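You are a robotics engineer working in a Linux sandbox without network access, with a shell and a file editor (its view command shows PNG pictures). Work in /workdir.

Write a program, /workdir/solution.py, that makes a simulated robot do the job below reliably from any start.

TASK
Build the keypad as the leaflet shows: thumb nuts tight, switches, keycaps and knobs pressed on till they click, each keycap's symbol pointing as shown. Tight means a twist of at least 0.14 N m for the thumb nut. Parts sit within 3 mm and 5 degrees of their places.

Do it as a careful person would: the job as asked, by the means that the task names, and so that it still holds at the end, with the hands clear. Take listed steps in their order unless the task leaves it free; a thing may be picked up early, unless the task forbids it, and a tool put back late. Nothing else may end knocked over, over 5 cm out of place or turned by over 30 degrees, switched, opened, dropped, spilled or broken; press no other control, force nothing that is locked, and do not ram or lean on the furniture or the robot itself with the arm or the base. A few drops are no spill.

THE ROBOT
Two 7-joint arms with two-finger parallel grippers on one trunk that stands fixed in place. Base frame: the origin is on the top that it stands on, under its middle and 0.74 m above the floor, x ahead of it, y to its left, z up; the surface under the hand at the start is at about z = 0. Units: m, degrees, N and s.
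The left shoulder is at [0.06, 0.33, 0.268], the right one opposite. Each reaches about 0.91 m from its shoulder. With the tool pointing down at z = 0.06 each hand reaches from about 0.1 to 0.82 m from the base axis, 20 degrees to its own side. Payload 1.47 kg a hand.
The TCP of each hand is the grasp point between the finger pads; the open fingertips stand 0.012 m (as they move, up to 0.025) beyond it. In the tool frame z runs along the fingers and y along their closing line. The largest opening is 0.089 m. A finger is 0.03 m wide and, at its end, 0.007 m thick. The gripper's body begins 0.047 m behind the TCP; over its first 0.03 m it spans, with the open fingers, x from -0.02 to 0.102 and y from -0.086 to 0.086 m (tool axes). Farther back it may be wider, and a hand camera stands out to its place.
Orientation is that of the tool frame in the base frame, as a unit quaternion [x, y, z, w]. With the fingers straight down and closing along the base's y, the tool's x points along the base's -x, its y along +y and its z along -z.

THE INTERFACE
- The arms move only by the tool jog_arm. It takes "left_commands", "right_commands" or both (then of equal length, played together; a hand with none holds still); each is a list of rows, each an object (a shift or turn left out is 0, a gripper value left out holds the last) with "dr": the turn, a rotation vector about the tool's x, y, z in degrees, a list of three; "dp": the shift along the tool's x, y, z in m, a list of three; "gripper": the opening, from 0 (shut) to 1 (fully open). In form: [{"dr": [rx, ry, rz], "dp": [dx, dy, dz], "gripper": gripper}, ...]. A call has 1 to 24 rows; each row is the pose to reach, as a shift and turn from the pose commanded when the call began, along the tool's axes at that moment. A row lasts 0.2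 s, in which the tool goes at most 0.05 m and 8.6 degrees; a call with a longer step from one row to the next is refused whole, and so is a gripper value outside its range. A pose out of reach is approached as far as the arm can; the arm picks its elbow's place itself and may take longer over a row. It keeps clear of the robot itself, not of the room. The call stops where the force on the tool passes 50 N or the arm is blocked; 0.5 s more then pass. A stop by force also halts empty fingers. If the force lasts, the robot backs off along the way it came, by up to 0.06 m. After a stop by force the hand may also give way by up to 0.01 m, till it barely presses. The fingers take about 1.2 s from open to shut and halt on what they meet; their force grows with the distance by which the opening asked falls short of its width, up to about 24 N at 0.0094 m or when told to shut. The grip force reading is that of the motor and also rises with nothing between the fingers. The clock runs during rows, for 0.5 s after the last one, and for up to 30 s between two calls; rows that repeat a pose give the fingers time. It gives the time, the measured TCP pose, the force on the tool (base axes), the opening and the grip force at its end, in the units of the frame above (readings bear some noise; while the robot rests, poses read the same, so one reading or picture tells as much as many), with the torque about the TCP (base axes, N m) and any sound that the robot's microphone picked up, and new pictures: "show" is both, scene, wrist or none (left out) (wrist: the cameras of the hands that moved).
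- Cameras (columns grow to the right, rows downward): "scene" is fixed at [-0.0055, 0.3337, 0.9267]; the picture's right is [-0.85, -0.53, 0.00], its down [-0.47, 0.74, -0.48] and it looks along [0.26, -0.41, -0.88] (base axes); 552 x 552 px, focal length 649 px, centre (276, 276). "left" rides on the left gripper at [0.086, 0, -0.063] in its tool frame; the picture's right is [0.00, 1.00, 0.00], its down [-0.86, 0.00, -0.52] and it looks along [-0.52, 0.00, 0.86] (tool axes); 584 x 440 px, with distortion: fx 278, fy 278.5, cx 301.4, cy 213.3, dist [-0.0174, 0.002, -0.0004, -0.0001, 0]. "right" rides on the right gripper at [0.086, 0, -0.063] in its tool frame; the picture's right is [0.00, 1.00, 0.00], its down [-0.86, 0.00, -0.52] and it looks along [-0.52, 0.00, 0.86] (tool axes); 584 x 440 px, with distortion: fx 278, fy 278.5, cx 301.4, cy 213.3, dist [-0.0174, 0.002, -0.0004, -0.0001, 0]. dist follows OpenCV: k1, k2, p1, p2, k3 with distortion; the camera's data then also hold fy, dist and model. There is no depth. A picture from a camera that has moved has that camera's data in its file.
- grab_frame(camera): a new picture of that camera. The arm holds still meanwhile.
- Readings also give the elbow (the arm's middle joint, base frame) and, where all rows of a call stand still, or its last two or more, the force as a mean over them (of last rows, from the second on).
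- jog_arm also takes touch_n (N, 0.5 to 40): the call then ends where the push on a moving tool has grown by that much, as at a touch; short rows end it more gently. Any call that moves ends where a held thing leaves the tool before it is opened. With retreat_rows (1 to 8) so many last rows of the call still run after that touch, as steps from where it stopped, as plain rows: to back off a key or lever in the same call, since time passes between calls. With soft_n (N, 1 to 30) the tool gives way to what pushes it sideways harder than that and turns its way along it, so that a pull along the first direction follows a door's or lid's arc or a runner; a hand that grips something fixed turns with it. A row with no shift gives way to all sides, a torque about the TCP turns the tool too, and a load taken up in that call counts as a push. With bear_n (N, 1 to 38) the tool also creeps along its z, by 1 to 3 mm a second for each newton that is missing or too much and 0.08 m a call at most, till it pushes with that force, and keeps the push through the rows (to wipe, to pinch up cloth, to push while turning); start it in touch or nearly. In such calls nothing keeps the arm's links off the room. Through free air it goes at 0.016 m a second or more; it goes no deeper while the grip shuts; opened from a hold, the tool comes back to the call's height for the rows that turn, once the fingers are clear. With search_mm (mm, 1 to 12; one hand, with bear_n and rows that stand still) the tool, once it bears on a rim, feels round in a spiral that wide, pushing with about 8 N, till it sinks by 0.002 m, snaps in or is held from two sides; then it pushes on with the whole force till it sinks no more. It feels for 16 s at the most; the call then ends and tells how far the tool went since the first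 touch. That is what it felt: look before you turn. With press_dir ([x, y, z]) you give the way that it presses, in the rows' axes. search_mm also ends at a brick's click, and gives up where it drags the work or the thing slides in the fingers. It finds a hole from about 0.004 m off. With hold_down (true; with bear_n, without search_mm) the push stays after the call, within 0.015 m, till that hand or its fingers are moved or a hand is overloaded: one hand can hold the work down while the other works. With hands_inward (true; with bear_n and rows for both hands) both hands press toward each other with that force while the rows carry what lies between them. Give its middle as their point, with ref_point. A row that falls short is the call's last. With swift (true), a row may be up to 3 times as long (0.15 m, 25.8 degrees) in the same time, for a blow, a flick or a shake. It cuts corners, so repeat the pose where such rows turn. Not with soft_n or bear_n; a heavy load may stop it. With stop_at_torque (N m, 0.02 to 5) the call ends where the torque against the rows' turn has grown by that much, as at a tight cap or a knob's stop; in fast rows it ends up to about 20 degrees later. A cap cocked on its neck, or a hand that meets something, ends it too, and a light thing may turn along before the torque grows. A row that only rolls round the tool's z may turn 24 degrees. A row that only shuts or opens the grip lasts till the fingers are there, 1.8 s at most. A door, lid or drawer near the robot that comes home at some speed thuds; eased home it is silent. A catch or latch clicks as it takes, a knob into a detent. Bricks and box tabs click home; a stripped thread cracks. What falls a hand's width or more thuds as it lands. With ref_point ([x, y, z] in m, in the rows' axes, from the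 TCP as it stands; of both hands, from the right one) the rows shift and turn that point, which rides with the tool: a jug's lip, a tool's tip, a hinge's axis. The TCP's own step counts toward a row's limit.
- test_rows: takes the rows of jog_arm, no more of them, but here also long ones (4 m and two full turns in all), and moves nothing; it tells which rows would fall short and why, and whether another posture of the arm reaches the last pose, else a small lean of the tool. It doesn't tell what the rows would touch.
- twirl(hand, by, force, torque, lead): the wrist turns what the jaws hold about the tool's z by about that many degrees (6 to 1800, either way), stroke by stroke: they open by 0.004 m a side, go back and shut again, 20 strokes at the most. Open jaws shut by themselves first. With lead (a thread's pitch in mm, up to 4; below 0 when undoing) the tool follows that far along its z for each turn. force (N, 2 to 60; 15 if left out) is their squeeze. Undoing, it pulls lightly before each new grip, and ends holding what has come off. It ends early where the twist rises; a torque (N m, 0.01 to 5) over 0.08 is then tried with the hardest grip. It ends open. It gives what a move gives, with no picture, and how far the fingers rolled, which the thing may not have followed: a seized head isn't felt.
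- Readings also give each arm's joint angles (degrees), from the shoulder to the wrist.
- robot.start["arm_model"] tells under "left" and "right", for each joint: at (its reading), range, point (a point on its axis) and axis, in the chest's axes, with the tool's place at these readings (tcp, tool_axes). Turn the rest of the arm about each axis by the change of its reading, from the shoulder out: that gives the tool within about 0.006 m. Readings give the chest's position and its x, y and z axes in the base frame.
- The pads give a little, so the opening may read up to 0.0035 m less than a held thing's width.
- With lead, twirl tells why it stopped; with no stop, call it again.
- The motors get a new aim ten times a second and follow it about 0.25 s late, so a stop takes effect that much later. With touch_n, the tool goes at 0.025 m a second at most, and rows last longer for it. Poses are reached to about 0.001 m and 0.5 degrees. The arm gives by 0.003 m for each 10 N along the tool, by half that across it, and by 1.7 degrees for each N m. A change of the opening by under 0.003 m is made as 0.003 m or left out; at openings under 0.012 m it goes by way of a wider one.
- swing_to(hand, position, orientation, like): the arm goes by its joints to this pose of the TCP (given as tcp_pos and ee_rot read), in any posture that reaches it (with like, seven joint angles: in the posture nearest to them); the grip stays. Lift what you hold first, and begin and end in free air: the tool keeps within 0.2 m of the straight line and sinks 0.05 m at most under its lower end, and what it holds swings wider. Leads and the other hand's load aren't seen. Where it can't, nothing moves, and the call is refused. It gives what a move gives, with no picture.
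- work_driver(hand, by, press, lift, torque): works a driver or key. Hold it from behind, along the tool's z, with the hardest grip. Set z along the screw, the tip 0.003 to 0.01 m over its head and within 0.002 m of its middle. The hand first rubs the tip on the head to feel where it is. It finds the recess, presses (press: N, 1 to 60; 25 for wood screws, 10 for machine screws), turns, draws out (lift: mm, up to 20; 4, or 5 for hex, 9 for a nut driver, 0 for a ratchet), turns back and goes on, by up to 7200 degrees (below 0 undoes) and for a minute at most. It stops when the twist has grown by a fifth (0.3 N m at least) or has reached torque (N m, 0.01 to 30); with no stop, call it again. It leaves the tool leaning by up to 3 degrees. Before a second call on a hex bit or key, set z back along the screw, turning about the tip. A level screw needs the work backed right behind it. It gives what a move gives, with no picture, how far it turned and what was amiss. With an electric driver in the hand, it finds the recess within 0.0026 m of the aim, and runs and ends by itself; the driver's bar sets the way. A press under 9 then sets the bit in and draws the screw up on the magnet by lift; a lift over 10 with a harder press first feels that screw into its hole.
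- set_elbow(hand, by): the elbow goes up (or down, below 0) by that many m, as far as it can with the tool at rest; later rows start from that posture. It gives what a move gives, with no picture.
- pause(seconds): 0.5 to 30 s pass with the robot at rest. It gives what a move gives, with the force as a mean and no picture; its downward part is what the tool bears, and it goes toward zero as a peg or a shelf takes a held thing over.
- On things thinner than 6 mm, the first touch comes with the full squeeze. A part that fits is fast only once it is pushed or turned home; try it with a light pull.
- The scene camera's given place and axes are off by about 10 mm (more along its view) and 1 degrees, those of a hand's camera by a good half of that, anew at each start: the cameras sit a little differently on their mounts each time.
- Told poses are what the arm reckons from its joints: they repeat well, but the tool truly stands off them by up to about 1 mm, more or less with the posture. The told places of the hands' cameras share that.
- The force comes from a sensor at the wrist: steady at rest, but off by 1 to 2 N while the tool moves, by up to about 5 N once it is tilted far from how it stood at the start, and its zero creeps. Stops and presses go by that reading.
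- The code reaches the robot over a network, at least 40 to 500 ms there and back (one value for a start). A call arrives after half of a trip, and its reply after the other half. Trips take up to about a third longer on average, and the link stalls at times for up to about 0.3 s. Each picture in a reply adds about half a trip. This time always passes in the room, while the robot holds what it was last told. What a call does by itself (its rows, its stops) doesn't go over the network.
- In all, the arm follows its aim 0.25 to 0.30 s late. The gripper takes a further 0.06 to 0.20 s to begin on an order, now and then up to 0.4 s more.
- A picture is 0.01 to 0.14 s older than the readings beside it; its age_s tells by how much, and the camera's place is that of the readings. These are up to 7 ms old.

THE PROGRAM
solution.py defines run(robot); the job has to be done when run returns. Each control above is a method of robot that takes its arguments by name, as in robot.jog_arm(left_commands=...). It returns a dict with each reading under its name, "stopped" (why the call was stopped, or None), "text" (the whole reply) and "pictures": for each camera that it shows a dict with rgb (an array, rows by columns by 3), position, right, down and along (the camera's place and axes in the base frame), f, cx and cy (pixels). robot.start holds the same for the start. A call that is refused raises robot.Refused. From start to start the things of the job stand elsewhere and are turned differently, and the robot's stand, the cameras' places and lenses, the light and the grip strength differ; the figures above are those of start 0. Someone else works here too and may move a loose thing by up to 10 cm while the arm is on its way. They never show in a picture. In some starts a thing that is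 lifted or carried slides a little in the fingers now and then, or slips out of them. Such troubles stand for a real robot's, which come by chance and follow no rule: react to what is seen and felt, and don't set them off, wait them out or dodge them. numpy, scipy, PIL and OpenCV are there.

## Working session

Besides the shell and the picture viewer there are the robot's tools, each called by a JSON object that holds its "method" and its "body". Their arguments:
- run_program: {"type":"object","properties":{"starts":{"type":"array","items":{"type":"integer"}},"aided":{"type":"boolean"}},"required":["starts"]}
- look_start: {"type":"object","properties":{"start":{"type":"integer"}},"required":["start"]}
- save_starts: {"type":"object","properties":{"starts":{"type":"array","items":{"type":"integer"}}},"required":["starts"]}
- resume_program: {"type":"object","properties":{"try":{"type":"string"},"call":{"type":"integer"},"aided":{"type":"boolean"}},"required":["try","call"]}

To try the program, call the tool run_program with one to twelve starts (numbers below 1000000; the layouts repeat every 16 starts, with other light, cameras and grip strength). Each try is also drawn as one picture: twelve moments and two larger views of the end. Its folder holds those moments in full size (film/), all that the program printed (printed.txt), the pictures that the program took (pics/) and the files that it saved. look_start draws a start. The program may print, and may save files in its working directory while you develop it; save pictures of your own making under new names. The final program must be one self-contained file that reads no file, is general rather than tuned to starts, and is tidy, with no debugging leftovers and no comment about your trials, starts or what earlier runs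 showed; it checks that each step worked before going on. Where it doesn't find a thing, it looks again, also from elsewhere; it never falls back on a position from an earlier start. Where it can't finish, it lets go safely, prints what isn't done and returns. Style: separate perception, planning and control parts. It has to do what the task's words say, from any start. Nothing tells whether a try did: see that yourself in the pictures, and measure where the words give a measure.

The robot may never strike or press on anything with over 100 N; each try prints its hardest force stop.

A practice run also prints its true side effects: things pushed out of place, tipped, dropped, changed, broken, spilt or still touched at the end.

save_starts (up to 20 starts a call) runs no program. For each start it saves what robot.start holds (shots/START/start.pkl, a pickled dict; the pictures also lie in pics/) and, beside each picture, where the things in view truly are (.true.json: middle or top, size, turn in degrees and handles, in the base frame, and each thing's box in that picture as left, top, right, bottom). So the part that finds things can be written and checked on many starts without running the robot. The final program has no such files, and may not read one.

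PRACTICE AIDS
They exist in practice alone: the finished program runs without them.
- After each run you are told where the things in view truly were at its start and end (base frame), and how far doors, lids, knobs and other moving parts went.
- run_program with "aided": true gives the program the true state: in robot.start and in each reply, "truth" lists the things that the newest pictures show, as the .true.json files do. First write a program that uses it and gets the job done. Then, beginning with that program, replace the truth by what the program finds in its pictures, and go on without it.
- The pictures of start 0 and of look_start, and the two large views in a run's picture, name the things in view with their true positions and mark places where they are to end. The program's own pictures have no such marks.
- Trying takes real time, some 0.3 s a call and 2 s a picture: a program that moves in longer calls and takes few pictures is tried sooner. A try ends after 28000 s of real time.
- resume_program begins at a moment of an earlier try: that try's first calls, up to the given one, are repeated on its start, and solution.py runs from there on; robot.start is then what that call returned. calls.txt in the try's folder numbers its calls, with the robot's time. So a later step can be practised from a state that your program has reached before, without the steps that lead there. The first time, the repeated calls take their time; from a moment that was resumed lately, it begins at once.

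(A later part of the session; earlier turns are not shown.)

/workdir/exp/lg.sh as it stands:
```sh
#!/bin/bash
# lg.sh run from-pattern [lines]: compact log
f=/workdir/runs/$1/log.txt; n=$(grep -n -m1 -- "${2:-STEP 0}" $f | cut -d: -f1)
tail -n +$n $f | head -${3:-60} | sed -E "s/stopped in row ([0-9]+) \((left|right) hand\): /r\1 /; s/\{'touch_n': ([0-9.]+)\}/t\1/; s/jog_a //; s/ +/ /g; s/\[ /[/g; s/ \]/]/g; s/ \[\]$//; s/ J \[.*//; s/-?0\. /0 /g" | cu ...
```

{"method": "run_program", "body": {"starts": [0,2,3,4,5,6,7,8,9,11,13,14], "aided": true}}

```text
start 0: the simulator could not run this start; take another

start 2: the program ran to its end; ended at 2117 s after 964 calls; force stops 1, the hardest at 50 N; side effects: none; picture: runs/031_start2/film.png
truly, at the start (base frame, m): keypad case middle [0.283, -0.031, 0.017], turned -88.0 degrees; brass weight middle [0.391, 0.22, 0.005], turned 35.0 degrees; circuit board middle [0.439, -0.032, 0.023], turned 107.0 degrees; switch plate middle [0.46, -0.198, 0.016], turned -86.0 degrees; thumb nut middle [0.251, -0.272, 0.007], turned 58.0 degrees; thumb nut middle [0.13, -0.222, 0.007], turned -114.0 degrees; key switch middle [0.193, 0.232, 0.008], turned 176.0 degrees; key switch middle [0.126, 0.212, 0.008], turned -13.0 degrees; key switch middle [0.264, 0.314, 0.008], turned 53.0 degrees; key switch middle [0.222, 0.039, 0.008], turned -99.0 degrees; key switch middle [0.125, -0.034, 0.008], turned -94.0 degrees; key switch middle [0.344, 0.052, 0.008], turned 179.0 degrees; red keycap middle [0.144, -0.095, 0.006], turned -6.0 degrees; green keycap middle [0.237, -0.323, 0.006], turned 56.0 degrees; yellow keycap middle [0.289, -0.201, 0.006], turned -13.0 degrees; white keycap middle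 [0.288, -0.338, 0.006], turned -77.0 degrees
truly, at the end (base frame, m): keypad case middle [0.281, -0.03, 0.017], turned -89.0 degrees; circuit board middle [0.281, -0.029, 0.029], turned -89.0 degrees; switch plate middle [0.28, -0.029, 0.025], turned -89.0 degrees; thumb nut middle [0.279, 0.054, 0.033], turned 59.0 degrees; thumb nut middle [0.282, -0.114, 0.033], turned 171.0 degrees; key switch middle [0.261, 0.023, 0.029], turned 1.0 degrees; key switch middle [0.298, -0.033, 0.029], turned -179.0 degrees; key switch middle [0.297, 0.023, 0.029], turned -179.0 degrees; red keycap middle [0.297, 0.023, 0.039], turned -89.0 degrees; green keycap middle [0.298, -0.005, 0.039], turned -89.0 degrees; yellow keycap middle [0.298, -0.033, 0.039], turned -90.0 degrees; white keycap middle [0.261, 0.023, 0.039], turned -89.0 degrees; blue keycap middle [0.262, -0.005, 0.039], turned -90.0 degrees; purple keycap middle [0.262, -0.033, 0.039], turned -89.0 degrees; dial knob middle [0.266, -0.074, 0.038], turned -17.0 degrees; dial knob middle [0.298, -0.073, 0.036], turned -35.0 degrees
Trying again, as the arm was stopped on a short move.
Trying again, as the knob isn't in its place.
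The keypad is built.

start 3: the program ran to its end; ended at 1597 s after 793 calls; force stops 0; side effects: none; picture: runs/031_start3/film.png
truly, at the start (base frame, m): keypad case middle [0.328, -0.062, 0.017], turned -83.0 degrees; brass weight middle [0.363, 0.132, 0.005], turned -98.0 degrees; circuit board middle [0.162, -0.097, 0.02], turned 121.0 degrees; switch plate middle [0.435, -0.155, 0.016], turned -90.0 degrees; thumb nut middle [0.176, 0.088, 0.007], turned -139.0 degrees; thumb nut middle [0.033, -0.12, 0.007], turned -38.0 degrees; key switch middle [0.497, 0.09, 0.008], turned 96.0 degrees; key switch middle [0.242, 0.159, 0.008], turned 134.0 degrees; key switch middle [0.353, 0.233, 0.008], turned 104.0 degrees; key switch middle [0.242, 0.059, 0.008], turned 127.0 degrees; key switch middle [0.294, 0.093, 0.008], turned -44.0 degrees; key switch middle [0.247, 0.206, 0.008], turned -115.0 degrees; red keycap middle [0.356, -0.303, 0.006], turned -161.0 degrees; green keycap middle [0.217, -0.062, 0.006], turned -112.0 degrees; yellow keycap middle [0.358, -0.347, 0.006], turned -4.0 degrees; white keycap middle [0.276, -0.269, 0.006], turned 81.0 degrees
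truly, at the end (base frame, m): keypad case middle [0.328, -0.061, 0.017], turned -83.0 degrees; circuit board middle [0.328, -0.061, 0.029], turned -83.0 degrees; switch plate middle [0.328, -0.061, 0.025], turned -83.0 degrees; thumb nut middle [0.318, 0.022, 0.033], turned 170.0 degrees; thumb nut middle [0.337, -0.145, 0.033], turned -159.0 degrees; key switch middle [0.307, -0.039, 0.029], turned 97.0 degrees; key switch middle [0.346, -0.063, 0.029], turned 97.0 degrees; key switch middle [0.304, -0.011, 0.029], turned 96.0 degrees; key switch middle [0.34, -0.007, 0.029], turned 97.0 degrees; key switch middle [0.343, -0.035, 0.029], turned -83.0 degrees; key switch middle [0.311, -0.067, 0.029], turned -173.0 degrees; red keycap middle [0.34, -0.007, 0.039], turned -83.0 degrees; green keycap middle [0.343, -0.035, 0.039], turned -84.0 degrees; yellow keycap middle [0.346, -0.063, 0.039], turned -83.0 degrees; white keycap middle [0.304, -0.011, 0.039], turned -83.0 degrees; blue keycap middle [0.307, -0.039, 0.039], turned -83.0 degrees
Trying again, as the knob isn't in its place.
The keypad is built.

start 4: the program did not end by itself; ended at 64 s after 54 calls; force stops 0; side effects: none; picture: runs/031_start4/film.png
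truly, at the start (base frame, m): keypad case middle [0.276, 0.072, 0.017], turned -99.0 degrees; brass weight middle [0.292, 0.356, 0.005], turned 164.0 degrees; circuit board middle [0.331, 0.259, 0.017], turned -14.0 degrees; switch plate middle [0.443, -0.039, 0.016], turned -94.0 degrees; thumb nut middle [0.234, -0.143, 0.007], turned 38.0 degrees; thumb nut middle [0.089, -0.126, 0.007], turned 27.0 degrees; key switch middle [0.135, 0.228, 0.008], turned -10.0 degrees; key switch middle [0.366, 0.046, 0.008], turned 75.0 degrees; key switch middle [0.124, 0.181, 0.008], turned -103.0 degrees; key switch middle [0.079, 0.148, 0.008], turned -80.0 degrees; key switch middle [0.12, 0.116, 0.008], turned 92.0 degrees; key switch middle [0.376, 0.146, 0.008], turned 106.0 degrees; red keycap middle [0.229, -0.059, 0.006], turned 44.0 degrees; green keycap middle [0.153, -0.135, 0.006], turned 175.0 degrees; yellow keycap middle [0.286, -0.082, 0.006], turned -21.0 degrees; white keycap middle [0.179, -0.214, 0.006], turned -68.0 degrees
truly, at the end (base frame, m): keypad case middle [0.276, 0.072, 0.017], turned -99.0 degrees; brass weight middle [0.292, 0.356, 0.005], turned 164.0 degrees; circuit board middle [0.331, 0.259, 0.017], turned -14.0 degrees; switch plate middle [0.443, -0.039, 0.016], turned -94.0 degrees; thumb nut middle [0.234, -0.143, 0.007], turned 38.0 degrees; thumb nut middle [0.089, -0.126, 0.007], turned 27.0 degrees; key switch middle [0.135, 0.228, 0.008], turned -10.0 degrees; key switch middle [0.366, 0.046, 0.008], turned 75.0 degrees; key switch middle [0.124, 0.181, 0.008], turned -103.0 degrees; key switch middle [0.079, 0.148, 0.008], turned -80.0 degrees; key switch middle [0.12, 0.116, 0.008], turned 92.0 degrees; key switch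 middle [0.376, 0.146, 0.008], turned 106.0 degrees; red keycap middle [0.229, -0.059, 0.006], turned 44.0 degrees; green keycap middle [0.153, -0.135, 0.006], turned 175.0 degrees; yellow keycap middle [0.286, -0.082, 0.006], turned -21.0 degrees; white keycap middle [0.179, -0.214, 0.006], turned -68.0 degrees

start 5: the simulator could not run this start; take another

start 6: the simulator could not run this start; take another

start 7: the program ran to its end; ended at 1659 s after 642 calls; force stops 0; side effects: none; picture: runs/031_start7/film.png
truly, at the start (base frame, m): keypad case middle [0.259, 0.045, 0.017], turned -87.0 degrees; brass weight middle [0.156, 0.214, 0.005], turned 172.0 degrees; circuit board middle [0.374, 0.331, 0.01], turned 13.0 degrees; switch plate middle [0.385, -0.055, 0.016], turned -90.0 degrees; thumb nut middle [0.062, -0.157, 0.007], turned 24.0 degrees; thumb nut middle [0.157, -0.106, 0.007], turned -128.0 degrees; key switch middle [0.321, 0.095, 0.008], turned -62.0 degrees; key switch middle [0.32, 0.051, 0.008], turned 167.0 degrees; key switch middle [0.262, 0.197, 0.008], turned 126.0 degrees; key switch middle [0.263, 0.249, 0.008], turned -48.0 degrees; key switch middle [0.299, 0.354, 0.008], turned -76.0 degrees; key switch middle [0.078, 0.163, 0.008], turned -166.0 degrees; red keycap middle [0.112, -0.033, 0.006], turned 31.0 degrees; green keycap middle [0.376, -0.25, 0.006], turned -161.0 degrees; yellow keycap middle [0.095, -0.102, 0.006], turned 101.0 degrees; white keycap middle [0.162, 0.046, 0.006], turned -130.0 degrees
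truly, at the end (base frame, m): keypad case middle [0.259, 0.047, 0.017], turned -87.0 degrees; circuit board middle [0.259, 0.046, 0.03], turned -87.0 degrees; switch plate middle [0.258, 0.046, 0.029], turned -87.0 degrees; thumb nut middle [0.266, -0.035, 0.041], turned -99.0 degrees; thumb nut middle [0.255, 0.13, 0.033], turned 85.0 degrees; key switch middle [0.321, 0.095, 0.008], turned -62.0 degrees; key switch middle [0.32, 0.051, 0.008], turned 167.0 degrees; key switch middle [0.262, 0.197, 0.008], turned 126.0 degrees; key switch middle [0.263, 0.249, 0.008], turned -48.0 degrees; key switch middle [0.299, 0.354, 0.008], turned -76.0 degrees; key switch middle [0.078, 0.163, 0.008], turned -166.0 degrees; red keycap middle [0.112, -0.033, 0.006], turned 31.0 degrees; green keycap middle [0.376, -0.25, 0.006], turned -161.0 degrees; yellow keycap middle [0.095, -0.102, 0.006], turned 101.0 degrees; white keycap middle [0.162, 0.046, 0.006], turned -130.0 degrees; blue keycap middle [0.065, 0.073, 0.006], turned -91.0 degrees
Trying again, as the nut isn't in its place.
Trying again, as the nut isn't in its place.
Trying again, as the keypad isn't where it was.
Trying again, as the nut isn't in its place.
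Not done: a thumb nut, tightening the thumb nuts, a switch, a switch, a switch, a switch, a switch, a switch, a red keycap, a green keycap, a yellow keycap, a white keycap, a blue keycap, a purple keycap, a knob, a knob

start 8: the simulator could not run this start; take another

start 9: the program ran to its end; ended at 1555 s after 801 calls; force stops 0; side effects: none; picture: runs/031_start9/film.png
truly, at the start (base frame, m): keypad case middle [0.284, 0.161, 0.017], turned -96.0 degrees; brass weight middle [0.307, 0.379, 0.005], turned -99.0 degrees; circuit board middle [0.426, 0.347, 0.022], turned 88.0 degrees; switch plate middle [0.428, 0.029, 0.016], turned -90.0 degrees; thumb nut middle [0.2, 0.052, 0.007], turned 162.0 degrees; thumb nut middle [0.361, 0.157, 0.007], turned -49.0 degrees; key switch middle [0.216, 0.33, 0.008], turned -109.0 degrees; key switch middle [0.13, 0.237, 0.008], turned 34.0 degrees; key switch middle [0.308, 0.304, 0.008], turned -176.0 degrees; key switch middle [0.356, 0.377, 0.008], turned 123.0 degrees; red keycap middle [0.133, 0.001, 0.006], turned 103.0 degrees; green keycap middle [0.205, 0.118, 0.006], turned -37.0 degrees; yellow keycap middle [0.289, -0.004, 0.006], turned 167.0 degrees; white keycap middle [0.332, -0.122, 0.006], turned -82.0 degrees; blue keycap middle [0.491, 0.169, 0.006], turned -75.0 degrees; purple keycap middle [0.332, -0.047, 0.006], turned 93.0 degrees
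truly, at the end (base frame, m): keypad case middle [0.28, 0.161, 0.017], turned -96.0 degrees; circuit board middle [0.281, 0.161, 0.029], turned -96.0 degrees; switch plate middle [0.281, 0.161, 0.025], turned -96.0 degrees; thumb nut middle [0.289, 0.245, 0.033], turned 57.0 degrees; thumb nut middle [0.272, 0.078, 0.033], turned 3.0 degrees; key switch middle [0.268, 0.215, 0.029], turned -97.0 degrees; key switch middle [0.265, 0.187, 0.029], turned 84.0 degrees; key switch middle [0.262, 0.159, 0.029], turned -6.0 degrees; red keycap middle [0.304, 0.211, 0.039], turned -97.0 degrees; green keycap middle [0.301, 0.183, 0.039], turned -97.0 degrees; yellow keycap middle [0.298, 0.155, 0.039], turned -97.0 degrees; white keycap middle [0.268, 0.215, 0.039], turned -96.0 degrees; blue keycap middle [0.265, 0.187, 0.039], turned -96.0 degrees; purple keycap middle [0.262, 0.159, 0.039], turned -97.0 degrees; dial knob middle [0.26, 0.119, 0.036], turned 84.0 degrees; dial knob middle [0.292, 0.116, 0.036], turned 137.0 degrees
Trying again, as the knob didn't click.
The keypad is built.

start 11: the program ran to its end; ended at 398 s after 262 calls; force stops 1, the hardest at 50 N; side effects: none; picture: runs/031_start11/film.png
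truly, at the start (base frame, m): keypad case middle [0.315, -0.074, 0.017], turned -89.0 degrees; brass weight middle [0.379, 0.177, 0.005], turned -90.0 degrees; circuit board middle [0.385, 0.201, 0.019], turned -7.0 degrees; switch plate middle [0.435, -0.155, 0.016], turned -90.0 degrees; thumb nut middle [0.427, -0.294, 0.007], turned 57.0 degrees; thumb nut middle [0.23, -0.213, 0.007], turned 17.0 degrees; key switch middle [0.368, 0.089, 0.008], turned -14.0 degrees; key switch middle [0.249, 0.247, 0.008], turned 84.0 degrees; key switch middle [0.212, 0.224, 0.008], turned 177.0 degrees; key switch middle [0.321, -0.199, 0.008], turned 107.0 degrees; key switch middle [0.104, -0.02, 0.008], turned -54.0 degrees; key switch middle [0.31, 0.099, 0.008], turned 5.0 degrees; red keycap middle [0.36, -0.299, 0.006], turned 38.0 degrees; green keycap middle [0.163, -0.314, 0.006], turned 155.0 degrees; yellow keycap middle [0.495, -0.061, 0.006], turned 101.0 degrees; white keycap middle [0.088, -0.231, 0.006], turned 147.0 degrees
truly, at the end (base frame, m): keypad case middle [0.315, -0.074, 0.017], turned -89.0 degrees; brass weight middle [0.379, 0.177, 0.005], turned -90.0 degrees; circuit board middle [0.385, 0.201, 0.019], turned -7.0 degrees; switch plate middle [0.435, -0.155, 0.016], turned -90.0 degrees; thumb nut middle [0.427, -0.294, 0.007], turned 57.0 degrees; thumb nut middle [0.23, -0.213, 0.007], turned 17.0 degrees; key switch middle [0.368, 0.089, 0.008], turned -14.0 degrees; key switch middle [0.249, 0.247, 0.008], turned 84.0 degrees; key switch middle [0.212, 0.224, 0.008], turned 177.0 degrees; key switch middle [0.321, -0.199, 0.008], turned 107.0 degrees; key switch middle [0.104, -0.02, 0.008], turned -54.0 degrees; key switch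 middle [0.31, 0.099, 0.008], turned 5.0 degrees; red keycap middle [0.36, -0.299, 0.006], turned 38.0 degrees; green keycap middle [0.163, -0.314, 0.006], turned 155.0 degrees; yellow keycap middle [0.495, -0.061, 0.006], turned 101.0 degrees; white keycap middle [0.088, -0.231, 0.006], turned 147.0 degrees
Trying again, as something is in the way of the fingers at the weight.
Trying again, as the arm was stopped on its way.
Trying again, as something is in the way of the fingers at the weight.
Trying again, as the weight isn't where it was.
Not done: the weight, the board, the plate, a look at what the large parts hid, a thumb nut, a thumb nut, tightening the thumb nuts, a switch, a switch, a switch, a switch, a switch, a switch, a red keycap, a green keycap, a yellow keycap, a white keycap, a blue keycap, a purple keycap, a knob, a knob

start 13: the program ran to its end; ended at 1473 s after 626 calls; force stops 0; side effects: none; picture: runs/031_start13/film.png
truly, at the start (base frame, m): keypad case middle [0.245, 0.01, 0.017], turned -90.0 degrees; brass weight middle [0.098, 0.111, 0.005], turned -47.0 degrees; circuit board middle [0.336, 0.095, 0.018], turned 69.0 degrees; switch plate middle [0.386, -0.106, 0.016], turned -90.0 degrees; thumb nut middle [0.282, -0.138, 0.007], turned -29.0 degrees; thumb nut middle [0.157, -0.094, 0.007], turned -163.0 degrees; key switch middle [0.008, 0.089, 0.008], turned -106.0 degrees; key switch middle [0.103, -0.047, 0.008], turned -128.0 degrees; key switch middle [0.265, 0.203, 0.008], turned 69.0 degrees; key switch middle [0.15, 0.182, 0.008], turned -117.0 degrees; key switch middle [0.174, 0.126, 0.008], turned 130.0 degrees; red keycap middle [0.164, 0.055, 0.006], turned -165.0 degrees; green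 keycap middle [0.122, -0.265, 0.006], turned 29.0 degrees; white keycap middle [0.471, -0.23, 0.006], turned 26.0 degrees; blue keycap middle [0.263, 0.15, 0.006], turned 55.0 degrees; purple keycap middle [0.266, -0.184, 0.006], turned 26.0 degrees
truly, at the end (base frame, m): keypad case middle [0.245, 0.01, 0.017], turned -90.0 degrees; circuit board middle [0.245, 0.01, 0.03], turned -90.0 degrees; switch plate middle [0.245, 0.011, 0.029], turned -90.0 degrees; thumb nut middle [0.246, -0.073, 0.042], turned -46.0 degrees; thumb nut middle [0.244, 0.094, 0.033], turned 92.0 degrees; key switch middle [0.008, 0.089, 0.008], turned -106.0 degrees; key switch middle [0.103, -0.047, 0.008], turned -128.0 degrees; key switch middle [0.265, 0.203, 0.008], turned 69.0 degrees; key switch middle [0.15, 0.182, 0.008], turned -117.0 degrees; key switch middle [0.174, 0.126, 0.008], turned 130.0 degrees; red keycap middle [0.164, 0.055, 0.006], turned -165.0 degrees; green keycap middle [0.122, -0.265, 0.006], turned 29.0 degrees; yellow keycap middle [0.309, 0.028, 0.006], turned -154.0 degrees; white keycap middle [0.471, -0.23, 0.006], turned 26.0 degrees; blue keycap middle [0.263, 0.15, 0.006], turned 55.0 degrees; purple keycap middle [0.266, -0.184, 0.006], turned 26.0 degrees
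Trying again, as the nut isn't in its place.
Trying again, as the keypad isn't where it was.
Trying again, as the nut isn't in its place.
Trying again, as the keypad isn't where it was.
Not done: a thumb nut, tightening the thumb nuts, a switch, a switch, a switch, a switch, a switch, a switch, a red keycap, a green keycap, a yellow keycap, a white keycap, a blue keycap, a purple keycap, a knob, a knob

start 14: the simulator could not run this start; take another
```

```bash
cd /workdir; for s in 0 2 3 4 5 6 7 8 9 11 13 14; do echo "== $s: $(tail -1 runs/031_start$s/log.txt 2>/dev/null | cut -c1-150)"; done; cat runs/031_start4/printed.txt | tail -5; ls runs/031_start4 runs/031_start0 | head -40; free -m; df -h /workdir | tail -1
```

```text
== 0: [0 0s v-1] STEP 0 place_case None call 0
== 2: [964 2116s v204] END real 2792 cpu 244
== 3: [793 1596s v178] END real 2410 cpu 254
== 4: [0 0s v-1] STEP 0 place_case None call 0
== 5: [0 0s v-1] STEP 0 place_case None call 0
== 6: [0 0s v-1] STEP 0 place_case None call 0
== 7: [642 1659s v141] END real 2350 cpu 231
== 8: [0 0s v-1] STEP 0 place_case None call 0
== 9: [801 1555s v172] END real 2439 cpu 253
== 11: [262 398s v69] END real 1091 cpu 163
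== 13: [626 1473s v146] END real 2262 cpu 292
== 14: [0 0s v-1] STEP 0 place_case None call 0
runs/031_start0:
log.txt
pics
printed.txt
solution.py
step00.pkl
view000.pkl
view001.pkl
view002.pkl
view003.pkl
view004.pkl
view005.pkl
view006.pkl
view007.pkl
view008.pkl
view009.pkl
view010.pkl
view011.pkl
view012.pkl
view013.pkl
view014.pkl
view015.pkl

runs/031_start4:
calls.txt
film
film.png
log.txt
pics
printed.txt
solution.py
step00.pkl
view000.pkl
view001.pkl
view002.pkl
view003.pkl
view004.pkl
view005.pkl
view006.pkl
view007.pkl
               total        used        free      shared  buff/cache   available
Mem:            3984         342        3223          13         649        3642
Swap:              0           0           0
/dev/vda        252G  5.4G   76G   7% /
```

```bash
cd /workdir && for s in 7 13 3; do echo "== $s"; exp/lg.sh 031_start$s "STEP 5" 110 | grep "track\|inspect\|twirl\|t3\|t7" | head -16 | cut -c1-150; done; grep -h "moved\|went" runs/031_start7/*.txt | head -3
```

```text
== 7
[220 354s v54] track True sup 0.99 d [0.67 0.08 0.21 0.04] z -0.2
[221 357s v54] r t3 z 58.9 F [0.2, 0.1, 0.5] w 22.1 part [-84.17 0.56 31.27 -0.08 0.08 60.08] ['r6 touch']
[222 417s v54] twirl r {'by': 900.0, 'torque': 0.2} z 57.8 F [0.2, 0.0, 0.3] w 34.1 ['fingers rolled: 900.0', 'strokes: 6']
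[227 422s v55] track True sup 0.98 d [-0.17 0.21 0.02 -0.34] z -0.2
[227 422s v55] inspect nut [-0.15 0.35 3.33 0 0 0.] sup 0.86 col 0.76 true d[-0.26 0.7 -0.61] yaw 25.0 tilt 0
[230 487s v55] twirl r {'by': 1000.0, 'torque': 0.2} z 57.3 F [0.2, -0.6, 0.1] w 34.1 ['fingers rolled: 940.0', 'strokes: 6']
[242 504s v56] track True sup 0.99 d [-0.36 0.13 -0.73 -0.02] z -1.0
[242 504s v56] inspect nut [-0.17 0.36 1.49 0 0 -0.] sup 0.82 col 0.96 true d[-0.42 0.32 -0.03] yaw 168.0 tilt 0
[245 537s v56] twirl l {'by': 444.6726107996321, 'torque': 0.2} z 56.1 F [0.2, 0.5, 0.4] w 34.1 ['fingers rolled: 445.0', 'strokes: 4']
[250 544s v57] track True sup 0.72 d [-0.89 -0.39 2.28 0.37] z 1.3
[250 544s v57] inspect nut [-0.17 0.63 -1.68 0 0 -0.] sup 0.82 col 0.97 true d[0.28 -0.55 -0.15] yaw 85.0 tilt 0
[302 616s v64] track True sup 0.64 d [0.75 -0.04 3.12 0.39] z 4.5
[303 620s v64] r t3 z 62.1 F [0.1, 0.1, 0.8] w 21.1 part [83.26 0.11 28.87 0.17 0.32 60.01] ['r6 touch']
[304 672s v64] twirl r {'by': 900.0, 'torque': 0.2} z 60.8 F [0.1, -0.1, 0.0] w 32.4 ['fingers rolled: 900.0', 'strokes: 6']
[309 676s v65] track True sup 0.42 d [-2.02 0.56 -2.83 -0.33] z 1.6
[309 676s v65] inspect nut [0.18 -0.12 5.59 0 0 0.] sup 0.77 col 0.78 true d[-0.38 -0.65 0.28] yaw -177.0 tilt 3
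== 13
[209 297s v54] track True sup 0.93 d [-0.11 -1.51 -1.95 -0.11] z -0.5
[210 300s v54] l t3 z 59.5 F [0.2, 0.0, -0.2] w 22.0 part [-84.52 -0.35 31.66 0 -0.16 120.14] ['r7 touch']
[211 361s v54] twirl l {'by': 900.0, 'torque': 0.2} z 58.2 F [0.1, 0.1, 0.2] w 32.8 ['fingers rolled: 900.0', 'strokes: 7']
[216 365s v55] track True sup 0.92 d [0.02 -0.15 -0.26 0.12] z -0.8
[216 365s v55] inspect nut [0.21 -0.24 3.67 0 0 0.] sup 0.79 col 0.87 true d[-0.58 0.72 -0.36] yaw 46.0 tilt 0
[219 431s v55] twirl l {'by': 1000.0, 'torque': 0.2} z 55.3 F [0.0, 0.4, 0.4] w 33.6 ['fingers rolled: 1000.0', 'strokes: 7']
[224 438s v56] track True sup 0.91 d [-0.08 -0.34 0.33 0.14] z -0.5
[224 438s v56] inspect nut [0.18 -0.12 1.37 0 0 -0.] sup 0.76 col 0.91 true d[-0.15 0.61 -0.38] yaw 121.0 tilt 0
[227 471s v56] twirl l {'by': 389.6504222044931, 'torque': 0.2} z 55.6 F [0.3, 0.2, 0.6] w 34.0 ['fingers rolled: 390.0', 'strokes: 4']
[232 476s v57] track True sup 0.68 d [-0.49 0 1.87 0.] z 1.4
[232 476s v57] inspect nut [0.35 0.03 -1.74 0 0 -0.] sup 0.77 col 0.29 true d[-0.3 0.3 -0.15] yaw 91.0 tilt 0
[251 500s v61] track True sup 0.62 d [-0.97 1.28 4.1 -0.56] z 5.5
[252 503s v61] r t3 z 62.4 F [-0.5, 0.0, 2.1] w 21.2 part [83.22 1.43 28.32 0.24 0.08 89.95] ['r6 touch']
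[253 555s v61] twirl r {'by': 900.0, 'torque': 0.2} z 61.4 F [0.4, 0.2, 0.5] w 32.4 ['fingers rolled: 900.0', 'strokes: 6']
[258 558s v62] track True sup 0.43 d [-2.19 0.08 -3.52 0.37] z 2.0
[258 558s v62] inspect nut none
== 3
[219 364s v57] track True sup 0.99 d [-0.18 0.58 -0.72 -0.] z -0.6
[220 367s v57] r t3 z 61.5 F [-0.4, -0.9, 0.4] w 21.5 part [-84.1 0.24 33.48 -0.01 -0.16 60.01] ['r6 touch']
[221 369s v57] r t7 z 60.0 F [-0.2, -0.7, 0.7] w 21.5 part [-83.95 -0.29 31.98 0 0 60.01] ['r3 touch']
[222 429s v57] twirl r {'by': 900.0, 'torque': 0.2} z 58.4 F [-0.4, -0.4, 0.9] w 32.9 ['fingers rolled: 900.0', 'strokes: 6']
[227 433s v58] track True sup 0.99 d [0.22 0.46 0.25 -0.22] z -0.3
[227 433s v58] inspect nut [0.37 -0.41 3.03 0 0 0.] sup 0.85 col 0.83 true d[0.18 0.34 -0.22] yaw 15.0 tilt 0
[230 499s v58] twirl r {'by': 1000.0, 'torque': 0.2} z 56.4 F [0.0, 0.2, 0.7] w 33.3 ['fingers rolled: 920.0', 'strokes: 6']
[235 504s v59] track True sup 0.99 d [-0.13 0.67 0.01 -0.38] z -0.3
[235 504s v59] inspect nut [0.43 -0.25 1.08 0 0 0.] sup 0.83 col 0.86 true d[-0.19 0.09 -0.28] yaw 168.0 tilt 0
[238 536s v59] twirl r {'by': 260.2419510717217, 'torque': 0.2} z 56.6 F [-0.3, 0.2, 0.6] w 34.0 ['fingers rolled: 260.0', 'strokes: 3']
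[243 544s v60] track True sup 0.99 d [-0.07 -0.26 -0.06 -0.04] z -0.4
[243 544s v60] inspect nut [0.41 -0.34 0.49 0 0 -0.] sup 0.82 col 0.95 true d[0.1 0.04 -0.63] yaw -92.0 tilt 0
[261 572s v64] track True sup 0.96 d [0.11 -0.19 -0.16 0.15] z -0.5
[262 575s v64] r t3 z 59.9 F [-0.4, -0.2, 1.2] w 21.8 part [84.23 -0.22 31.82 -0.25 -0.07 -0.23] ['r6 touch']
[263 627s v64] twirl r {'by': 900.0, 'torque': 0.2} z 58.3 F [-0.5, 0.0, 1.2] w 34.0 ['fingers rolled: 900.0', 'strokes: 6']
[268 632s v65] track True sup 0.81 d [0.14 -0.23 1.13 -0.13] z 0.6
```

```bash
cd /workdir && for s in 031_start2 031_start3 031_start9 027_start10; do echo "== $s"; sed -n '/STEP 7 /,/STEP 8 /p' runs/$s/log.txt | grep "track\|inspect\|twirl" | sed -E 's/ +/ /g; s/\[ /[/g; s/, .torque.: 0.2//' | cut -c1-170; done
```

```text
== 031_start2
[378 948s v84] track True sup 0.73 d [-0.03 -0.1 0.05 0.09] z 0.4
[378 948s v84] inspect nut [0.15 0.11 0.26 -0. 0. 0. ] sup 0.75 col 0.87 true d[0.24 -0.15 -0.2 ] yaw -109.0 tilt 0
[381 989s v84] twirl l {'by': 790.9782833153271} z 55.8 F [0.1, -0.4, 0.4] w 32.5 ['fingers rolled: 428.0', 'strokes: 5', 'stopped: the twist at the wrist rose to the tor
[386 995s v85] track True sup 0.70 d [-0. -0.2 0.1 -0.5] z 0.6
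[386 995s v85] inspect nut [0.05 0.04 -0.58 -0. 0. -0. ] sup 0.73 col 0.92 true d[0.24 -0.22 -0.47] yaw 171.0 tilt 0
[390 1001s v86] track True sup 0.83 d [-0.94 -0.24 -0.83 0.09] z -0.3
[390 1001s v86] inspect nut [0.64 0.53 0.46 -0. 0. -0. ] sup 0.76 col 0.87 true d[-0.28 -0.54 0.31] yaw -11.0 tilt 0
[393 1040s v86] twirl l {'by': 883.2551431238296} z 54.9 F [0.0, -0.3, 0.4] w 33.6 ['fingers rolled: 293.0', 'strokes: 5', 'stopped: the twist at the wrist rose to the to
[398 1047s v87] track True sup 0.84 d [0.05 -0.23 -0.25 0. ] z -0.5
[398 1047s v87] inspect nut [0.61 0.54 0.17 -0. 0. 0. ] sup 0.77 col 0.87 true d[-0.05 0.49 -0.14] yaw 59.0 tilt 0
[402 1052s v88] track True sup 0.78 d [0.49 0.15 0.41 0.04] z -0.1
[402 1052s v88] inspect nut [0.36 0.09 0.01 -0. 0. -0. ] sup 0.74 col 0.92 true d[0.3 0.69 -0.38] yaw 171.0 tilt 0
[405 1070s v88] twirl l {'by': 677.331125448533} z 55.8 F [-0.2, -0.1, 0.0] w 33.6 ['fingers rolled: 1.0', 'strokes: 2', 'stopped: the twist at the wrist rose to the torq
[410 1075s v89] track True sup 0.75 d [0.02 0.28 0.37 -0.06] z 0.3
[410 1075s v89] inspect nut [0.32 0.08 -0.07 -0. 0. -0. ] sup 0.76 col 0.40 true d[0.11 0.66 -0.69] yaw 171.0 tilt 0
== 031_start3
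[280 706s v67] track True sup 0.82 d [-0.02 0.04 -0.14 -0.12] z 0.1
[280 706s v67] inspect nut [0.5 -0.2 0.9 0. 0. 0. ] sup 0.82 col 0.96 true d[-0.21 -0.06 -0.48] yaw -164.0 tilt 0
[283 746s v67] twirl r {'by': 1000.0} z 54.6 F [-0.9, 0.2, 0.7] w 33.7 ['fingers rolled: 337.0', 'strokes: 4', 'stopped: the twist at the wrist rose to the torque asked f
[288 754s v68] track True sup 0.85 d [0.25 -0.47 -0.2 -0.05] z -0.1
[288 754s v68] inspect nut [0.16 -0.43 0.02 -0. 0. -0. ] sup 0.76 col 0.94 true d[-0.44 -0.06 -0.4 ] yaw -157.0 tilt 0
[292 760s v69] track True sup 0.81 d [0.51 0.03 -0.05 0.11] z -0.2
[292 760s v69] inspect nut [-0.28 -0.13 0.36 -0. -0. -0. ] sup 0.76 col 0.93 true d[0.46 0.2 -0.7 ] yaw -92.0 tilt 0
[295 780s v69] twirl r {'by': 838.6368369495011} z 55.9 F [-0.5, 0.3, 0.2] w 32.9 ['fingers rolled: 83.0', 'strokes: 3', 'stopped: the twist at the wrist rose to the torq
[300 786s v70] track True sup 0.95 d [-0.88 -0.03 -0.21 -0.04] z -0.4
[300 786s v70] inspect nut [0.36 -0.17 0.4 0. 0. 0. ] sup 0.83 col 0.96 true d[0.5 -0.03 -0.52] yaw 170.0 tilt 0
[304 790s v71] track True sup 0.79 d [0.54 0.01 0.88 -0.18] z 0.5
[304 790s v71] inspect nut [0.29 -0.13 0.19 0. 0. -0. ] sup 0.79 col 0.76 true d[-0.62 0.23 -1.19] yaw -157.0 tilt 0
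[307 828s v71] twirl r {'by': 761.2770401078292} z 55.9 F [-0.7, -0.1, 0.5] w 33.7 ['fingers rolled: 101.0', 'strokes: 4', 'stopped: the twist at the wrist rose to the to
[312 835s v72] track True sup 0.87 d [-0.06 0.21 -0.77 0.06] z -0.3
[312 835s v72] inspect nut [0.21 -0.42 0.02 -0. -0. -0. ] sup 0.74 col 0.93 true d[-0.63 0.08 -0.25] yaw -159.0 tilt 0
== 031_start9
[286 733s v65] track True sup 0.73 d [-0.36 0.18 -0.14 -0.02] z 0.4
[286 733s v65] inspect nut [0.3 -0.01 0.48 0. 0. 0. ] sup 0.79 col 0.90 true d[-1.85 -1.53 -0.4 ] yaw -116.0 tilt 0
[289 764s v65] twirl l {'by': 890.9049685556773} z 56.2 F [-0.5, 0.1, -0.2] w 32.3 ['fingers rolled: 235.0', 'strokes: 4', 'stopped: the twist at the wrist rose to the to
[294 769s v66] track True sup 0.72 d [0.82 -0.97 0.11 -0.57] z 0.5
[294 769s v66] inspect nut [-0.09 -0.03 -0.05 0. 0. 0. ] sup 0.78 col 0.87 true d[-0.99 -1.28 -0.98] yaw 5.0 tilt 0
[298 773s v67] track True sup 0.82 d [0.12 -0.19 -0.34 0.01] z 0.2
[298 773s v67] inspect nut [0.39 -0.37 0.64 0. 0. -0. ] sup 0.79 col 0.94 true d[-0.75 -0.75 -1.32] yaw 57.0 tilt 0
[301 790s v67] twirl l {'by': 963.5713453975486} z 56.2 F [-0.4, 0.2, 0.0] w 33.4 ['fingers rolled: 2.0', 'strokes: 2', 'stopped: the twist at the wrist rose to the torqu
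[306 793s v68] track True sup 0.83 d [-0.12 0.02 -0.25 0.05] z -0.1
[306 793s v68] inspect nut [0.34 -0.36 0.55 0. 0. -0. ] sup 0.79 col 0.95 true d[-0.73 -0.91 -0.98] yaw 57.0 tilt 0
[310 799s v69] track True sup 0.74 d [-0.29 0.29 0.44 -0.02] z 0.4
[310 799s v69] inspect nut [0.03 -0.02 0.02 0. 0. 0. ] sup 0.81 col 0.89 true d[-1.21 -1.43 -0.9 ] yaw 5.0 tilt 0
[313 816s v69] twirl l {'by': 685.818272892819} z 55.2 F [-0.3, 0.4, 0.2] w 33.1 ['fingers rolled: 22.0', 'strokes: 2', 'stopped: the twist at the wrist rose to the torqu
[318 820s v70] track True sup 0.70 d [0.06 -0.07 -0.3 -0.11] z 0.1
[318 820s v70] inspect nut [0.07 -0. 0.07 0. -0. 0. ] sup 0.79 col 0.84 true d[-1.99 -1.35 -0.63] yaw 2.0 tilt 0
== 027_start10
[426 769s v100] track True sup 0.78 d [0.04 -0.04 0.02 0.09] z 0.0
[426 769s v100] inspect nut [0.41 -0.44 0.3 0. 0. -0. ] sup 0.73 col 0.94 true d[0.46 0.38 0.19] yaw -113.0 tilt 0
[429 799s v100] twirl r {'by': 810.2664351893695} z 54.7 F [0.2, -0.1, -0.3] w 33.2 ['fingers rolled: 312.0', 'strokes: 4', 'stopped: the twist at the wrist rose to the t
[434 804s v101] track True sup 0.85 d [-0.39 -0.47 -0.28 -0.22] z -0.3
[434 804s v101] inspect nut [0.49 -0.36 -0.2 -0. 0. -0. ] sup 0.74 col 0.96 true d[0.19 0.13 -0.03] yaw -68.0 tilt 0
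[438 808s v102] track True sup 0.78 d [1.16 0.45 -0.76 0.03] z -1.0
[438 808s v102] inspect nut [-0.28 0.05 0.4 -0. 0. -0. ] sup 0.75 col 0.94 true d[-0.46 -0.16 0.13] yaw -139.0 tilt 0
[441 824s v102] twirl r {'by': 853.4535343029803} z 55.6 F [0.3, -0.1, 0.0] w 32.5 ['fingers rolled: 1.0', 'strokes: 2', 'stopped: the twist at the wrist rose to the torq
[446 826s v103] track True sup 0.79 d [-0.56 -0.2 0.33 0.13] z -0.7
[446 826s v103] inspect nut [-0.06 0.06 0.06 -0. 0. 0. ] sup 0.74 col 0.96 true d[-0.05 -0.48 0.14] yaw -152.0 tilt 0
[450 830s v104] track True sup 0.83 d [-0.23 -0.43 0.46 -0.09] z -0.2
[450 830s v104] inspect nut [0.48 -0.32 -0.03 0. 0. -0. ] sup 0.74 col 0.96 true d[0.2 0.49 -0.22] yaw -68.0 tilt 0
[453 845s v104] twirl r {'by': 659.3911460217984} z 55.7 F [0.2, 0.0, 0.0] w 32.5 ['fingers rolled: 1.0', 'strokes: 2', 'stopped: the twist at the wrist rose to the torqu
[458 848s v105] track True sup 0.85 d [-0.24 0.2 0.12 -0.01] z -0.1
[458 848s v105] inspect nut [0.29 -0.34 0.13 -0. 0. 0. ] sup 0.76 col 0.92 true d[0.07 0.05 -0.51] yaw -73.0 tilt 0
```

```bash
cd /workdir && for s in 2 3 9; do echo "== $s"; exp/lg.sh 031_start$s "STEP 20" 60 | grep -v "short\|swing\|t4 z\|closer\|inhand\|track True" | cut -c1-190; done
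```

```text
== 2
[774 1748s v161] STEP 20 click_on ('knob', 44, 16) call 774
[775 1748s v161] CHOOSE knob [348.37 -170.78 0.06 0.] right fit cost 0.0 head -120 wrist 211 tilt 0 open 34 spin 120 span 0.254
[791 1779s v165] r t3 z 68.3 F [1.2, 0.9, -0.2] w 19.1 part [43.69 16.24 37.88 0 0.16 119.99] ['r6 touch']
[792 1781s v165] r t7 z 68.1 F [1.0, 1.2, 0.1] w 19.1 part [43.69 16.64 37.68 0 0.16 119.99] ['r3 touch']
[793 1784s v165] r {'bear_n': 22} z 61.4 F [-5.7, -1.5, 21.1] w 19.1 part [41.09 16.49 30.98 0 0.16 119.99]
[793 1784s v165] NOT ARRIVED right [2.82 0.49 6.7 0 0.16 0.01]
[794 1787s v165] r {'bear_n': 28} z 59.9 F [-9.3, -2.6, 29.2] w 19.1 part [40.81 16.59 29.48 0 0.32 120.15]
[795 1790s v165] r {'bear_n': 34} z 52.0 F [-7.3, -5.5, 32.7] w 19.1 part [41.55 17.12 21.58 0.08 0.08 120.15]
[795 1790s v165] NOT ARRIVED right [-0.66 0.49 7.9 -0.08 -0.24 -0.]
[797 1794s v165] NOT ARRIVED right [-2.51 -1.6 13.79 0.06 0.06 0.06]
[798 1794s v166] inspect knob none
[798 1794s v166] SETBACK the knob isn't in its place
[852 1884s v182] inspect knob none
[864 1932s v185] ROUND knob True views [183, 184, 185] sup 0.73 col 1.00 from [294.3 -58.95 36.47] to [293.96 -58.7 36.04] tilt 90 
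[864 1932s v185] SURVEY 4 cpu 75 views 16 case [280.8 -29.37 0.35 -88.63] missing {} odd [('knob', array([294.17, -66.2 , 36.06, -90.18, -2.62, -178.42]))]
[865 1932s v185] CHOOSE knob [294.17 -66.2 36.06 -178.42] left move cost 5.2 head 92 wrist 151 tilt 0 open 28 spin 0 span 0.387
[881 1965s v188] l t2 z 29.9 F [-0.2, -0.5, 0.1] w 20.3 part [-21.35 81.83 9.31 21.48 -87.59 -76.51] ['r8 touch']
[883 1969s v188] SET DOWN knob [362.09 -6.06 9.66 -87.05 -23.57 -165.14] 
[884 1969s v188] CHOOSE knob [205.84 -82.88 0.02 0.] left fit cost 0.3 head 90 wrist 161 tilt 0 open 34 spin 90 span 0.362
[900 1996s v192] l t3 z 59.3 F [-0.2, -0.2, 0.2] w 19.7 part [43.98 16.26 29.39 0 0.16 90.1] ['r7 touch']
[901 1999s v192] l {'bear_n': 22} z 54.2 F [-5.3, 6.6, 22.3] w 19.1 part [45.9 16.34 24.29 0.24 -0.08 89.94] ['heard: snap']
[901 1999s v192] NOT ARRIVED left [1.86 -0.21 5.1 0.24 0.08 0.06]
[903 2002s v192] NOT ARRIVED left [-1.87 0.27 12.07 -0.12 -0.12 0.]
[904 2002s v193] inspect knob [-0.02 0.39 -0.74 0 0 0.] sup 0.76 col 0.53 
[904 2002s v193] STEP 21 click_on ('knob', 44, -16) call 904
[908 2012s v193] CHOOSE knob [362.09 -6.06 9.66 -165.14] right flip cost 0.5 head -75 wrist 236 tilt 10 open 34 spin 0 span 0.403
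[923 2042s v196] r t2 z 25.2 F [1.4, 0.6, 0.2] w 20.0 part [-39.89 81.33 1.69 7.73 -14.32 -62.15] ['r8 touch']
[937 2066s v199] ROUND knob True views [197, 198, 199] sup 0.62 col 1.00 from [359.93 14.46 7.5] to [361.11 12.18 7.69] tilt 0 
[937 2066s v199] SET DOWN knob [361.11 12.18 0.19 0 0 -3.56] flip
[938 2066s v199] CHOOSE knob [361.11 12.18 0.19 -3.56] right fit cost 2.5 head 176 wrist 128 tilt 0 open 34 spin 90 span 0.380
== 3
[590 1259s v132] STEP 20 click_on ('knob', 44, 16) call 590
[591 1259s v132] CHOOSE knob [163.55 194.62 -0.02 -0.] right fit cost 5.2 head -30 wrist 251 tilt 0 open 34 spin 30 span 0.459
[607 1284s v136] r t3 z 66.1 F [-0.6, 0.6, 0.0] w 19.6 part [43.67 16.21 37.11 -0.07 0.25 30.07] ['r6 touch']
[608 1287s v136] r {'bear_n': 22} z 55.6 F [-10.8, -4.0, 22.0] w 19.2 part [43.5 15.75 26.61 -0.24 0.1 30.16] ['heard: snap']
[608 1287s v136] NOT ARRIVED right [0.45 -0.12 10.5 0.24 0.1 -0.16]
[610 1290s v136] NOT ARRIVED right [-0.43 0.1 8.3 -0.07 0.22 -0.]
[611 1290s v137] inspect knob [0.03 -0.04 -0.01 0 0 0.] sup 0.76 col 1.00 
[611 1290s v137] STEP 21 click_on ('knob', 44, -16) call 611
[612 1290s v137] CHOOSE knob [206.22 -296.82 0.04 0.65] right move cost 5.5 head 61 wrist 47 tilt 24 open 34 spin 0 span 0.161
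[628 1324s v140] r t2 z 30.7 F [-0.3, 0.9, 0.2] w 20.0 part [207.36 -54.99 0.24 -0.08 -0.14 83.04] ['r9 touch']
[630 1328s v140] SET DOWN knob [300.09 -273.68 0 0 0 0.16] 
[631 1328s v140] CHOOSE knob [300.09 -273.68 0 0.16] right fit cost 2.5 head 150 wrist 137 tilt 0 open 34 spin 120 span 0.171
[647 1352s v144] r t3 z 66.1 F [-0.6, 0.6, -0.2] w 19.2 part [44.24 -15.61 37.27 -0.02 -0.34 120.17] ['r5 touch']
[648 1355s v144] r {'bear_n': 22} z 63.3 F [-2.6, -5.6, 20.8] w 19.2 part [44.08 -13.56 34.47 0.21 -0.36 120.06]
[649 1358s v144] r {'bear_n': 28} z 60.2 F [-3.9, -7.2, 25.5] w 19.2 part [44.25 -12.27 31.37 0.21 -0.36 120.06]
[650 1361s v144] r {'bear_n': 34} z 51.7 F [-7.4, -8.7, 35.9] w 19.2 part [43.13 -12.1 22.87 0.12 0.11 119.94]
[650 1361s v144] NOT ARRIVED right [0.18 -0.93 8.5 0.46 -0.09 0.11]
[652 1364s v144] NOT ARRIVED right [-3.6 0.77 14.74 -0.01 0.11 -0.]
[653 1364s v145] inspect knob none
[653 1364s v145] SETBACK the knob isn't in its place
[707 1437s v161] inspect knob none
[716 1478s v164] ROUND knob True views [162, 163, 164] sup 0.60 col 0.97 from [334.28 -108.63 32.94] to [331.88 -107.97 37.1] tilt 90 
[716 1478s v164] SURVEY 3 cpu 64 views 16 case [328.13 -60.54 -0.4 -83.17] missing {} odd [('knob', array([324.4 , -108.59, 37.1 , -3.16, 90.03, 94.77]))]
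[720 1489s v164] CHOOSE knob [324.4 -108.59 37.1 94.77] left move cost 6.7 head -175 wrist 244 tilt 0 open 28 spin 0 span 0.437
[736 1514s v167] l t2 z 29.8 F [0.0, 1.3, 1.3] w 20.0 part [11.73 -85.81 11.09 -89.19 14.92 173.25] ['r8 touch']
[738 1517s v167] SET DOWN knob [244.32 -82.4 10.7 4.2 90.33 90.08] 
[739 1517s v167] CHOOSE knob [244.32 -82.4 10.7 90.08] left flip cost 0.1 head -180 wrist 244 tilt 10 open 34 spin 0 span 0.405
[754 1539s v170] l t2 z 27.0 F [-0.2, 1.3, 1.6] w 20.0 part [21.71 -105.55 4.01 -16.16 2.06 178.21] ['r8 touch']
[768 1558s v173] ROUND knob True views [171, 172, 173] sup 0.56 col 1.00 from [228.01 -94.66 7.5] to [226.54 -94.35 7.55] tilt 0 
[768 1558s v173] SET DOWN knob [226.54 -94.35 0.05 0 0 5.] flip
[769 1558s v173] CHOOSE knob [226.54 -94.35 0.05 5.] left fit cost 2.8 head 5 wrist 74 tilt 0 open 34 spin 90 span 0.380
== 9
[666 1337s v142] STEP 20 click_on ('knob', 44, 16) call 666
[667 1337s v142] CHOOSE knob [87.44 36.52 0.06 -1.9] left fit cost 0.0 head -152 wrist 293 tilt 0 open 34 spin 150 span 0.219
[683 1360s v146] l t3 z 64.3 F [-0.4, -0.7, 0.0] w 19.4 part [45. 16.61 33.88 0.09 -0.08 150.06] ['r7 touch']
[684 1363s v146] l {'bear_n': 22} z 55.7 F [-6.2, 4.7, 21.1] w 19.4 part [45.89 16.7 25.28 0.09 -0.08 149.9] ['heard: snap']
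[684 1363s v146] NOT ARRIVED left [-1.85 0.66 8.6 -0.09 -0.08 0.1]
[686 1366s v146] NOT ARRIVED left [1.12 -0.49 8.47 -0.09 -0.08 0.]
[687 1366s v147] inspect knob [0.17 0.39 -0.04 0 0 0.] sup 0.72 col 1.00 
[687 1366s v147] STEP 21 click_on ('knob', 44, -16) call 687
[688 1366s v147] CHOOSE knob [259.14 304.14 0.01 0.] left move cost 5.1 head 30 wrist 38 tilt 12 open 34 spin 0 span 0.167
[704 1401s v150] l t2 z 28.7 F [-0.8, 0.3, 1.1] w 20.1 part [48.62 -83.84 -1.13 -0.15 0.05 51.32] ['r9 touch']
[706 1403s v150] SET DOWN knob [192.24 122.12 0 0 0 -44.91] 
[710 1408s v150] CHOOSE knob [192.24 122.12 0 -44.91] left fit cost 2.5 head -15 wrist 43 tilt 0 open 34 spin 60 span 0.171
[726 1429s v154] l t3 z 66.7 F [-0.3, -0.1, -0.3] w 20.1 part [44.65 -15.82 36.76 -0.34 -0.02 59.97] ['r6 touch']
[727 1432s v154] l {'bear_n': 22} z 62.7 F [-4.4, 8.3, 23.7] w 19.4 part [44.88 -14.23 32.75 -0.24 0.22 60.09]
[727 1432s v154] NOT ARRIVED left [-1.9 -0.99 4. -0.22 0.24 -0.09]
[728 1434s v154] l {'bear_n': 28} z 52.2 F [-5.6, 10.2, 28.3] w 19.4 part [44.46 -14.67 22.25 0.01 -0.23 60.09]
[728 1434s v154] NOT ARRIVED left [0.52 0.61 10.5 0.45 -0.25 -0.]
[729 1437s v154] l {'bear_n': 34} z 52.2 F [-7.2, 11.9, 33.7] w 19.4 part [44.56 -14.66 22.25 0.01 -0.23 60.09]
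[731 1440s v154] NOT ARRIVED left [1.58 0.04 12.3 -0.09 -0.02 0.09]
[732 1440s v155] inspect knob [0.23 0.39 0.89 0 0 0.] sup 0.64 col 1.00 
[732 1440s v155] SETBACK the knob didn't click
[786 1506s v171] inspect knob [0.05 0.13 -0.13 0 0 0.] sup 0.55 col 0.98 
[786 1506s v171] SURVEY 3 cpu 22 views 16 case [281.19 160.7 -0.13 -96.16] missing {} odd
[793 1542s v171] r t3 z 69.1 F [0.1, 0.5, 0.4] w 0.0 ['r8 touch']
[793 1542s v171] top 44.8
[794 1545s v171] r {'bear_n': 22} z 67.7 F [-3.6, -9.0, 22.1] w 0.0 ['heard: snap']
[795 1546s v171] NOT ARRIVED right [-0.21 -0.1 9.8 0.09 0.24 0.]
[798 1548s v172] inspect knob [0.13 0.39 -0.03 0 0 0.] sup 0.75 col 0.99 
[801 1555s v172] END real 2439 cpu 253
```

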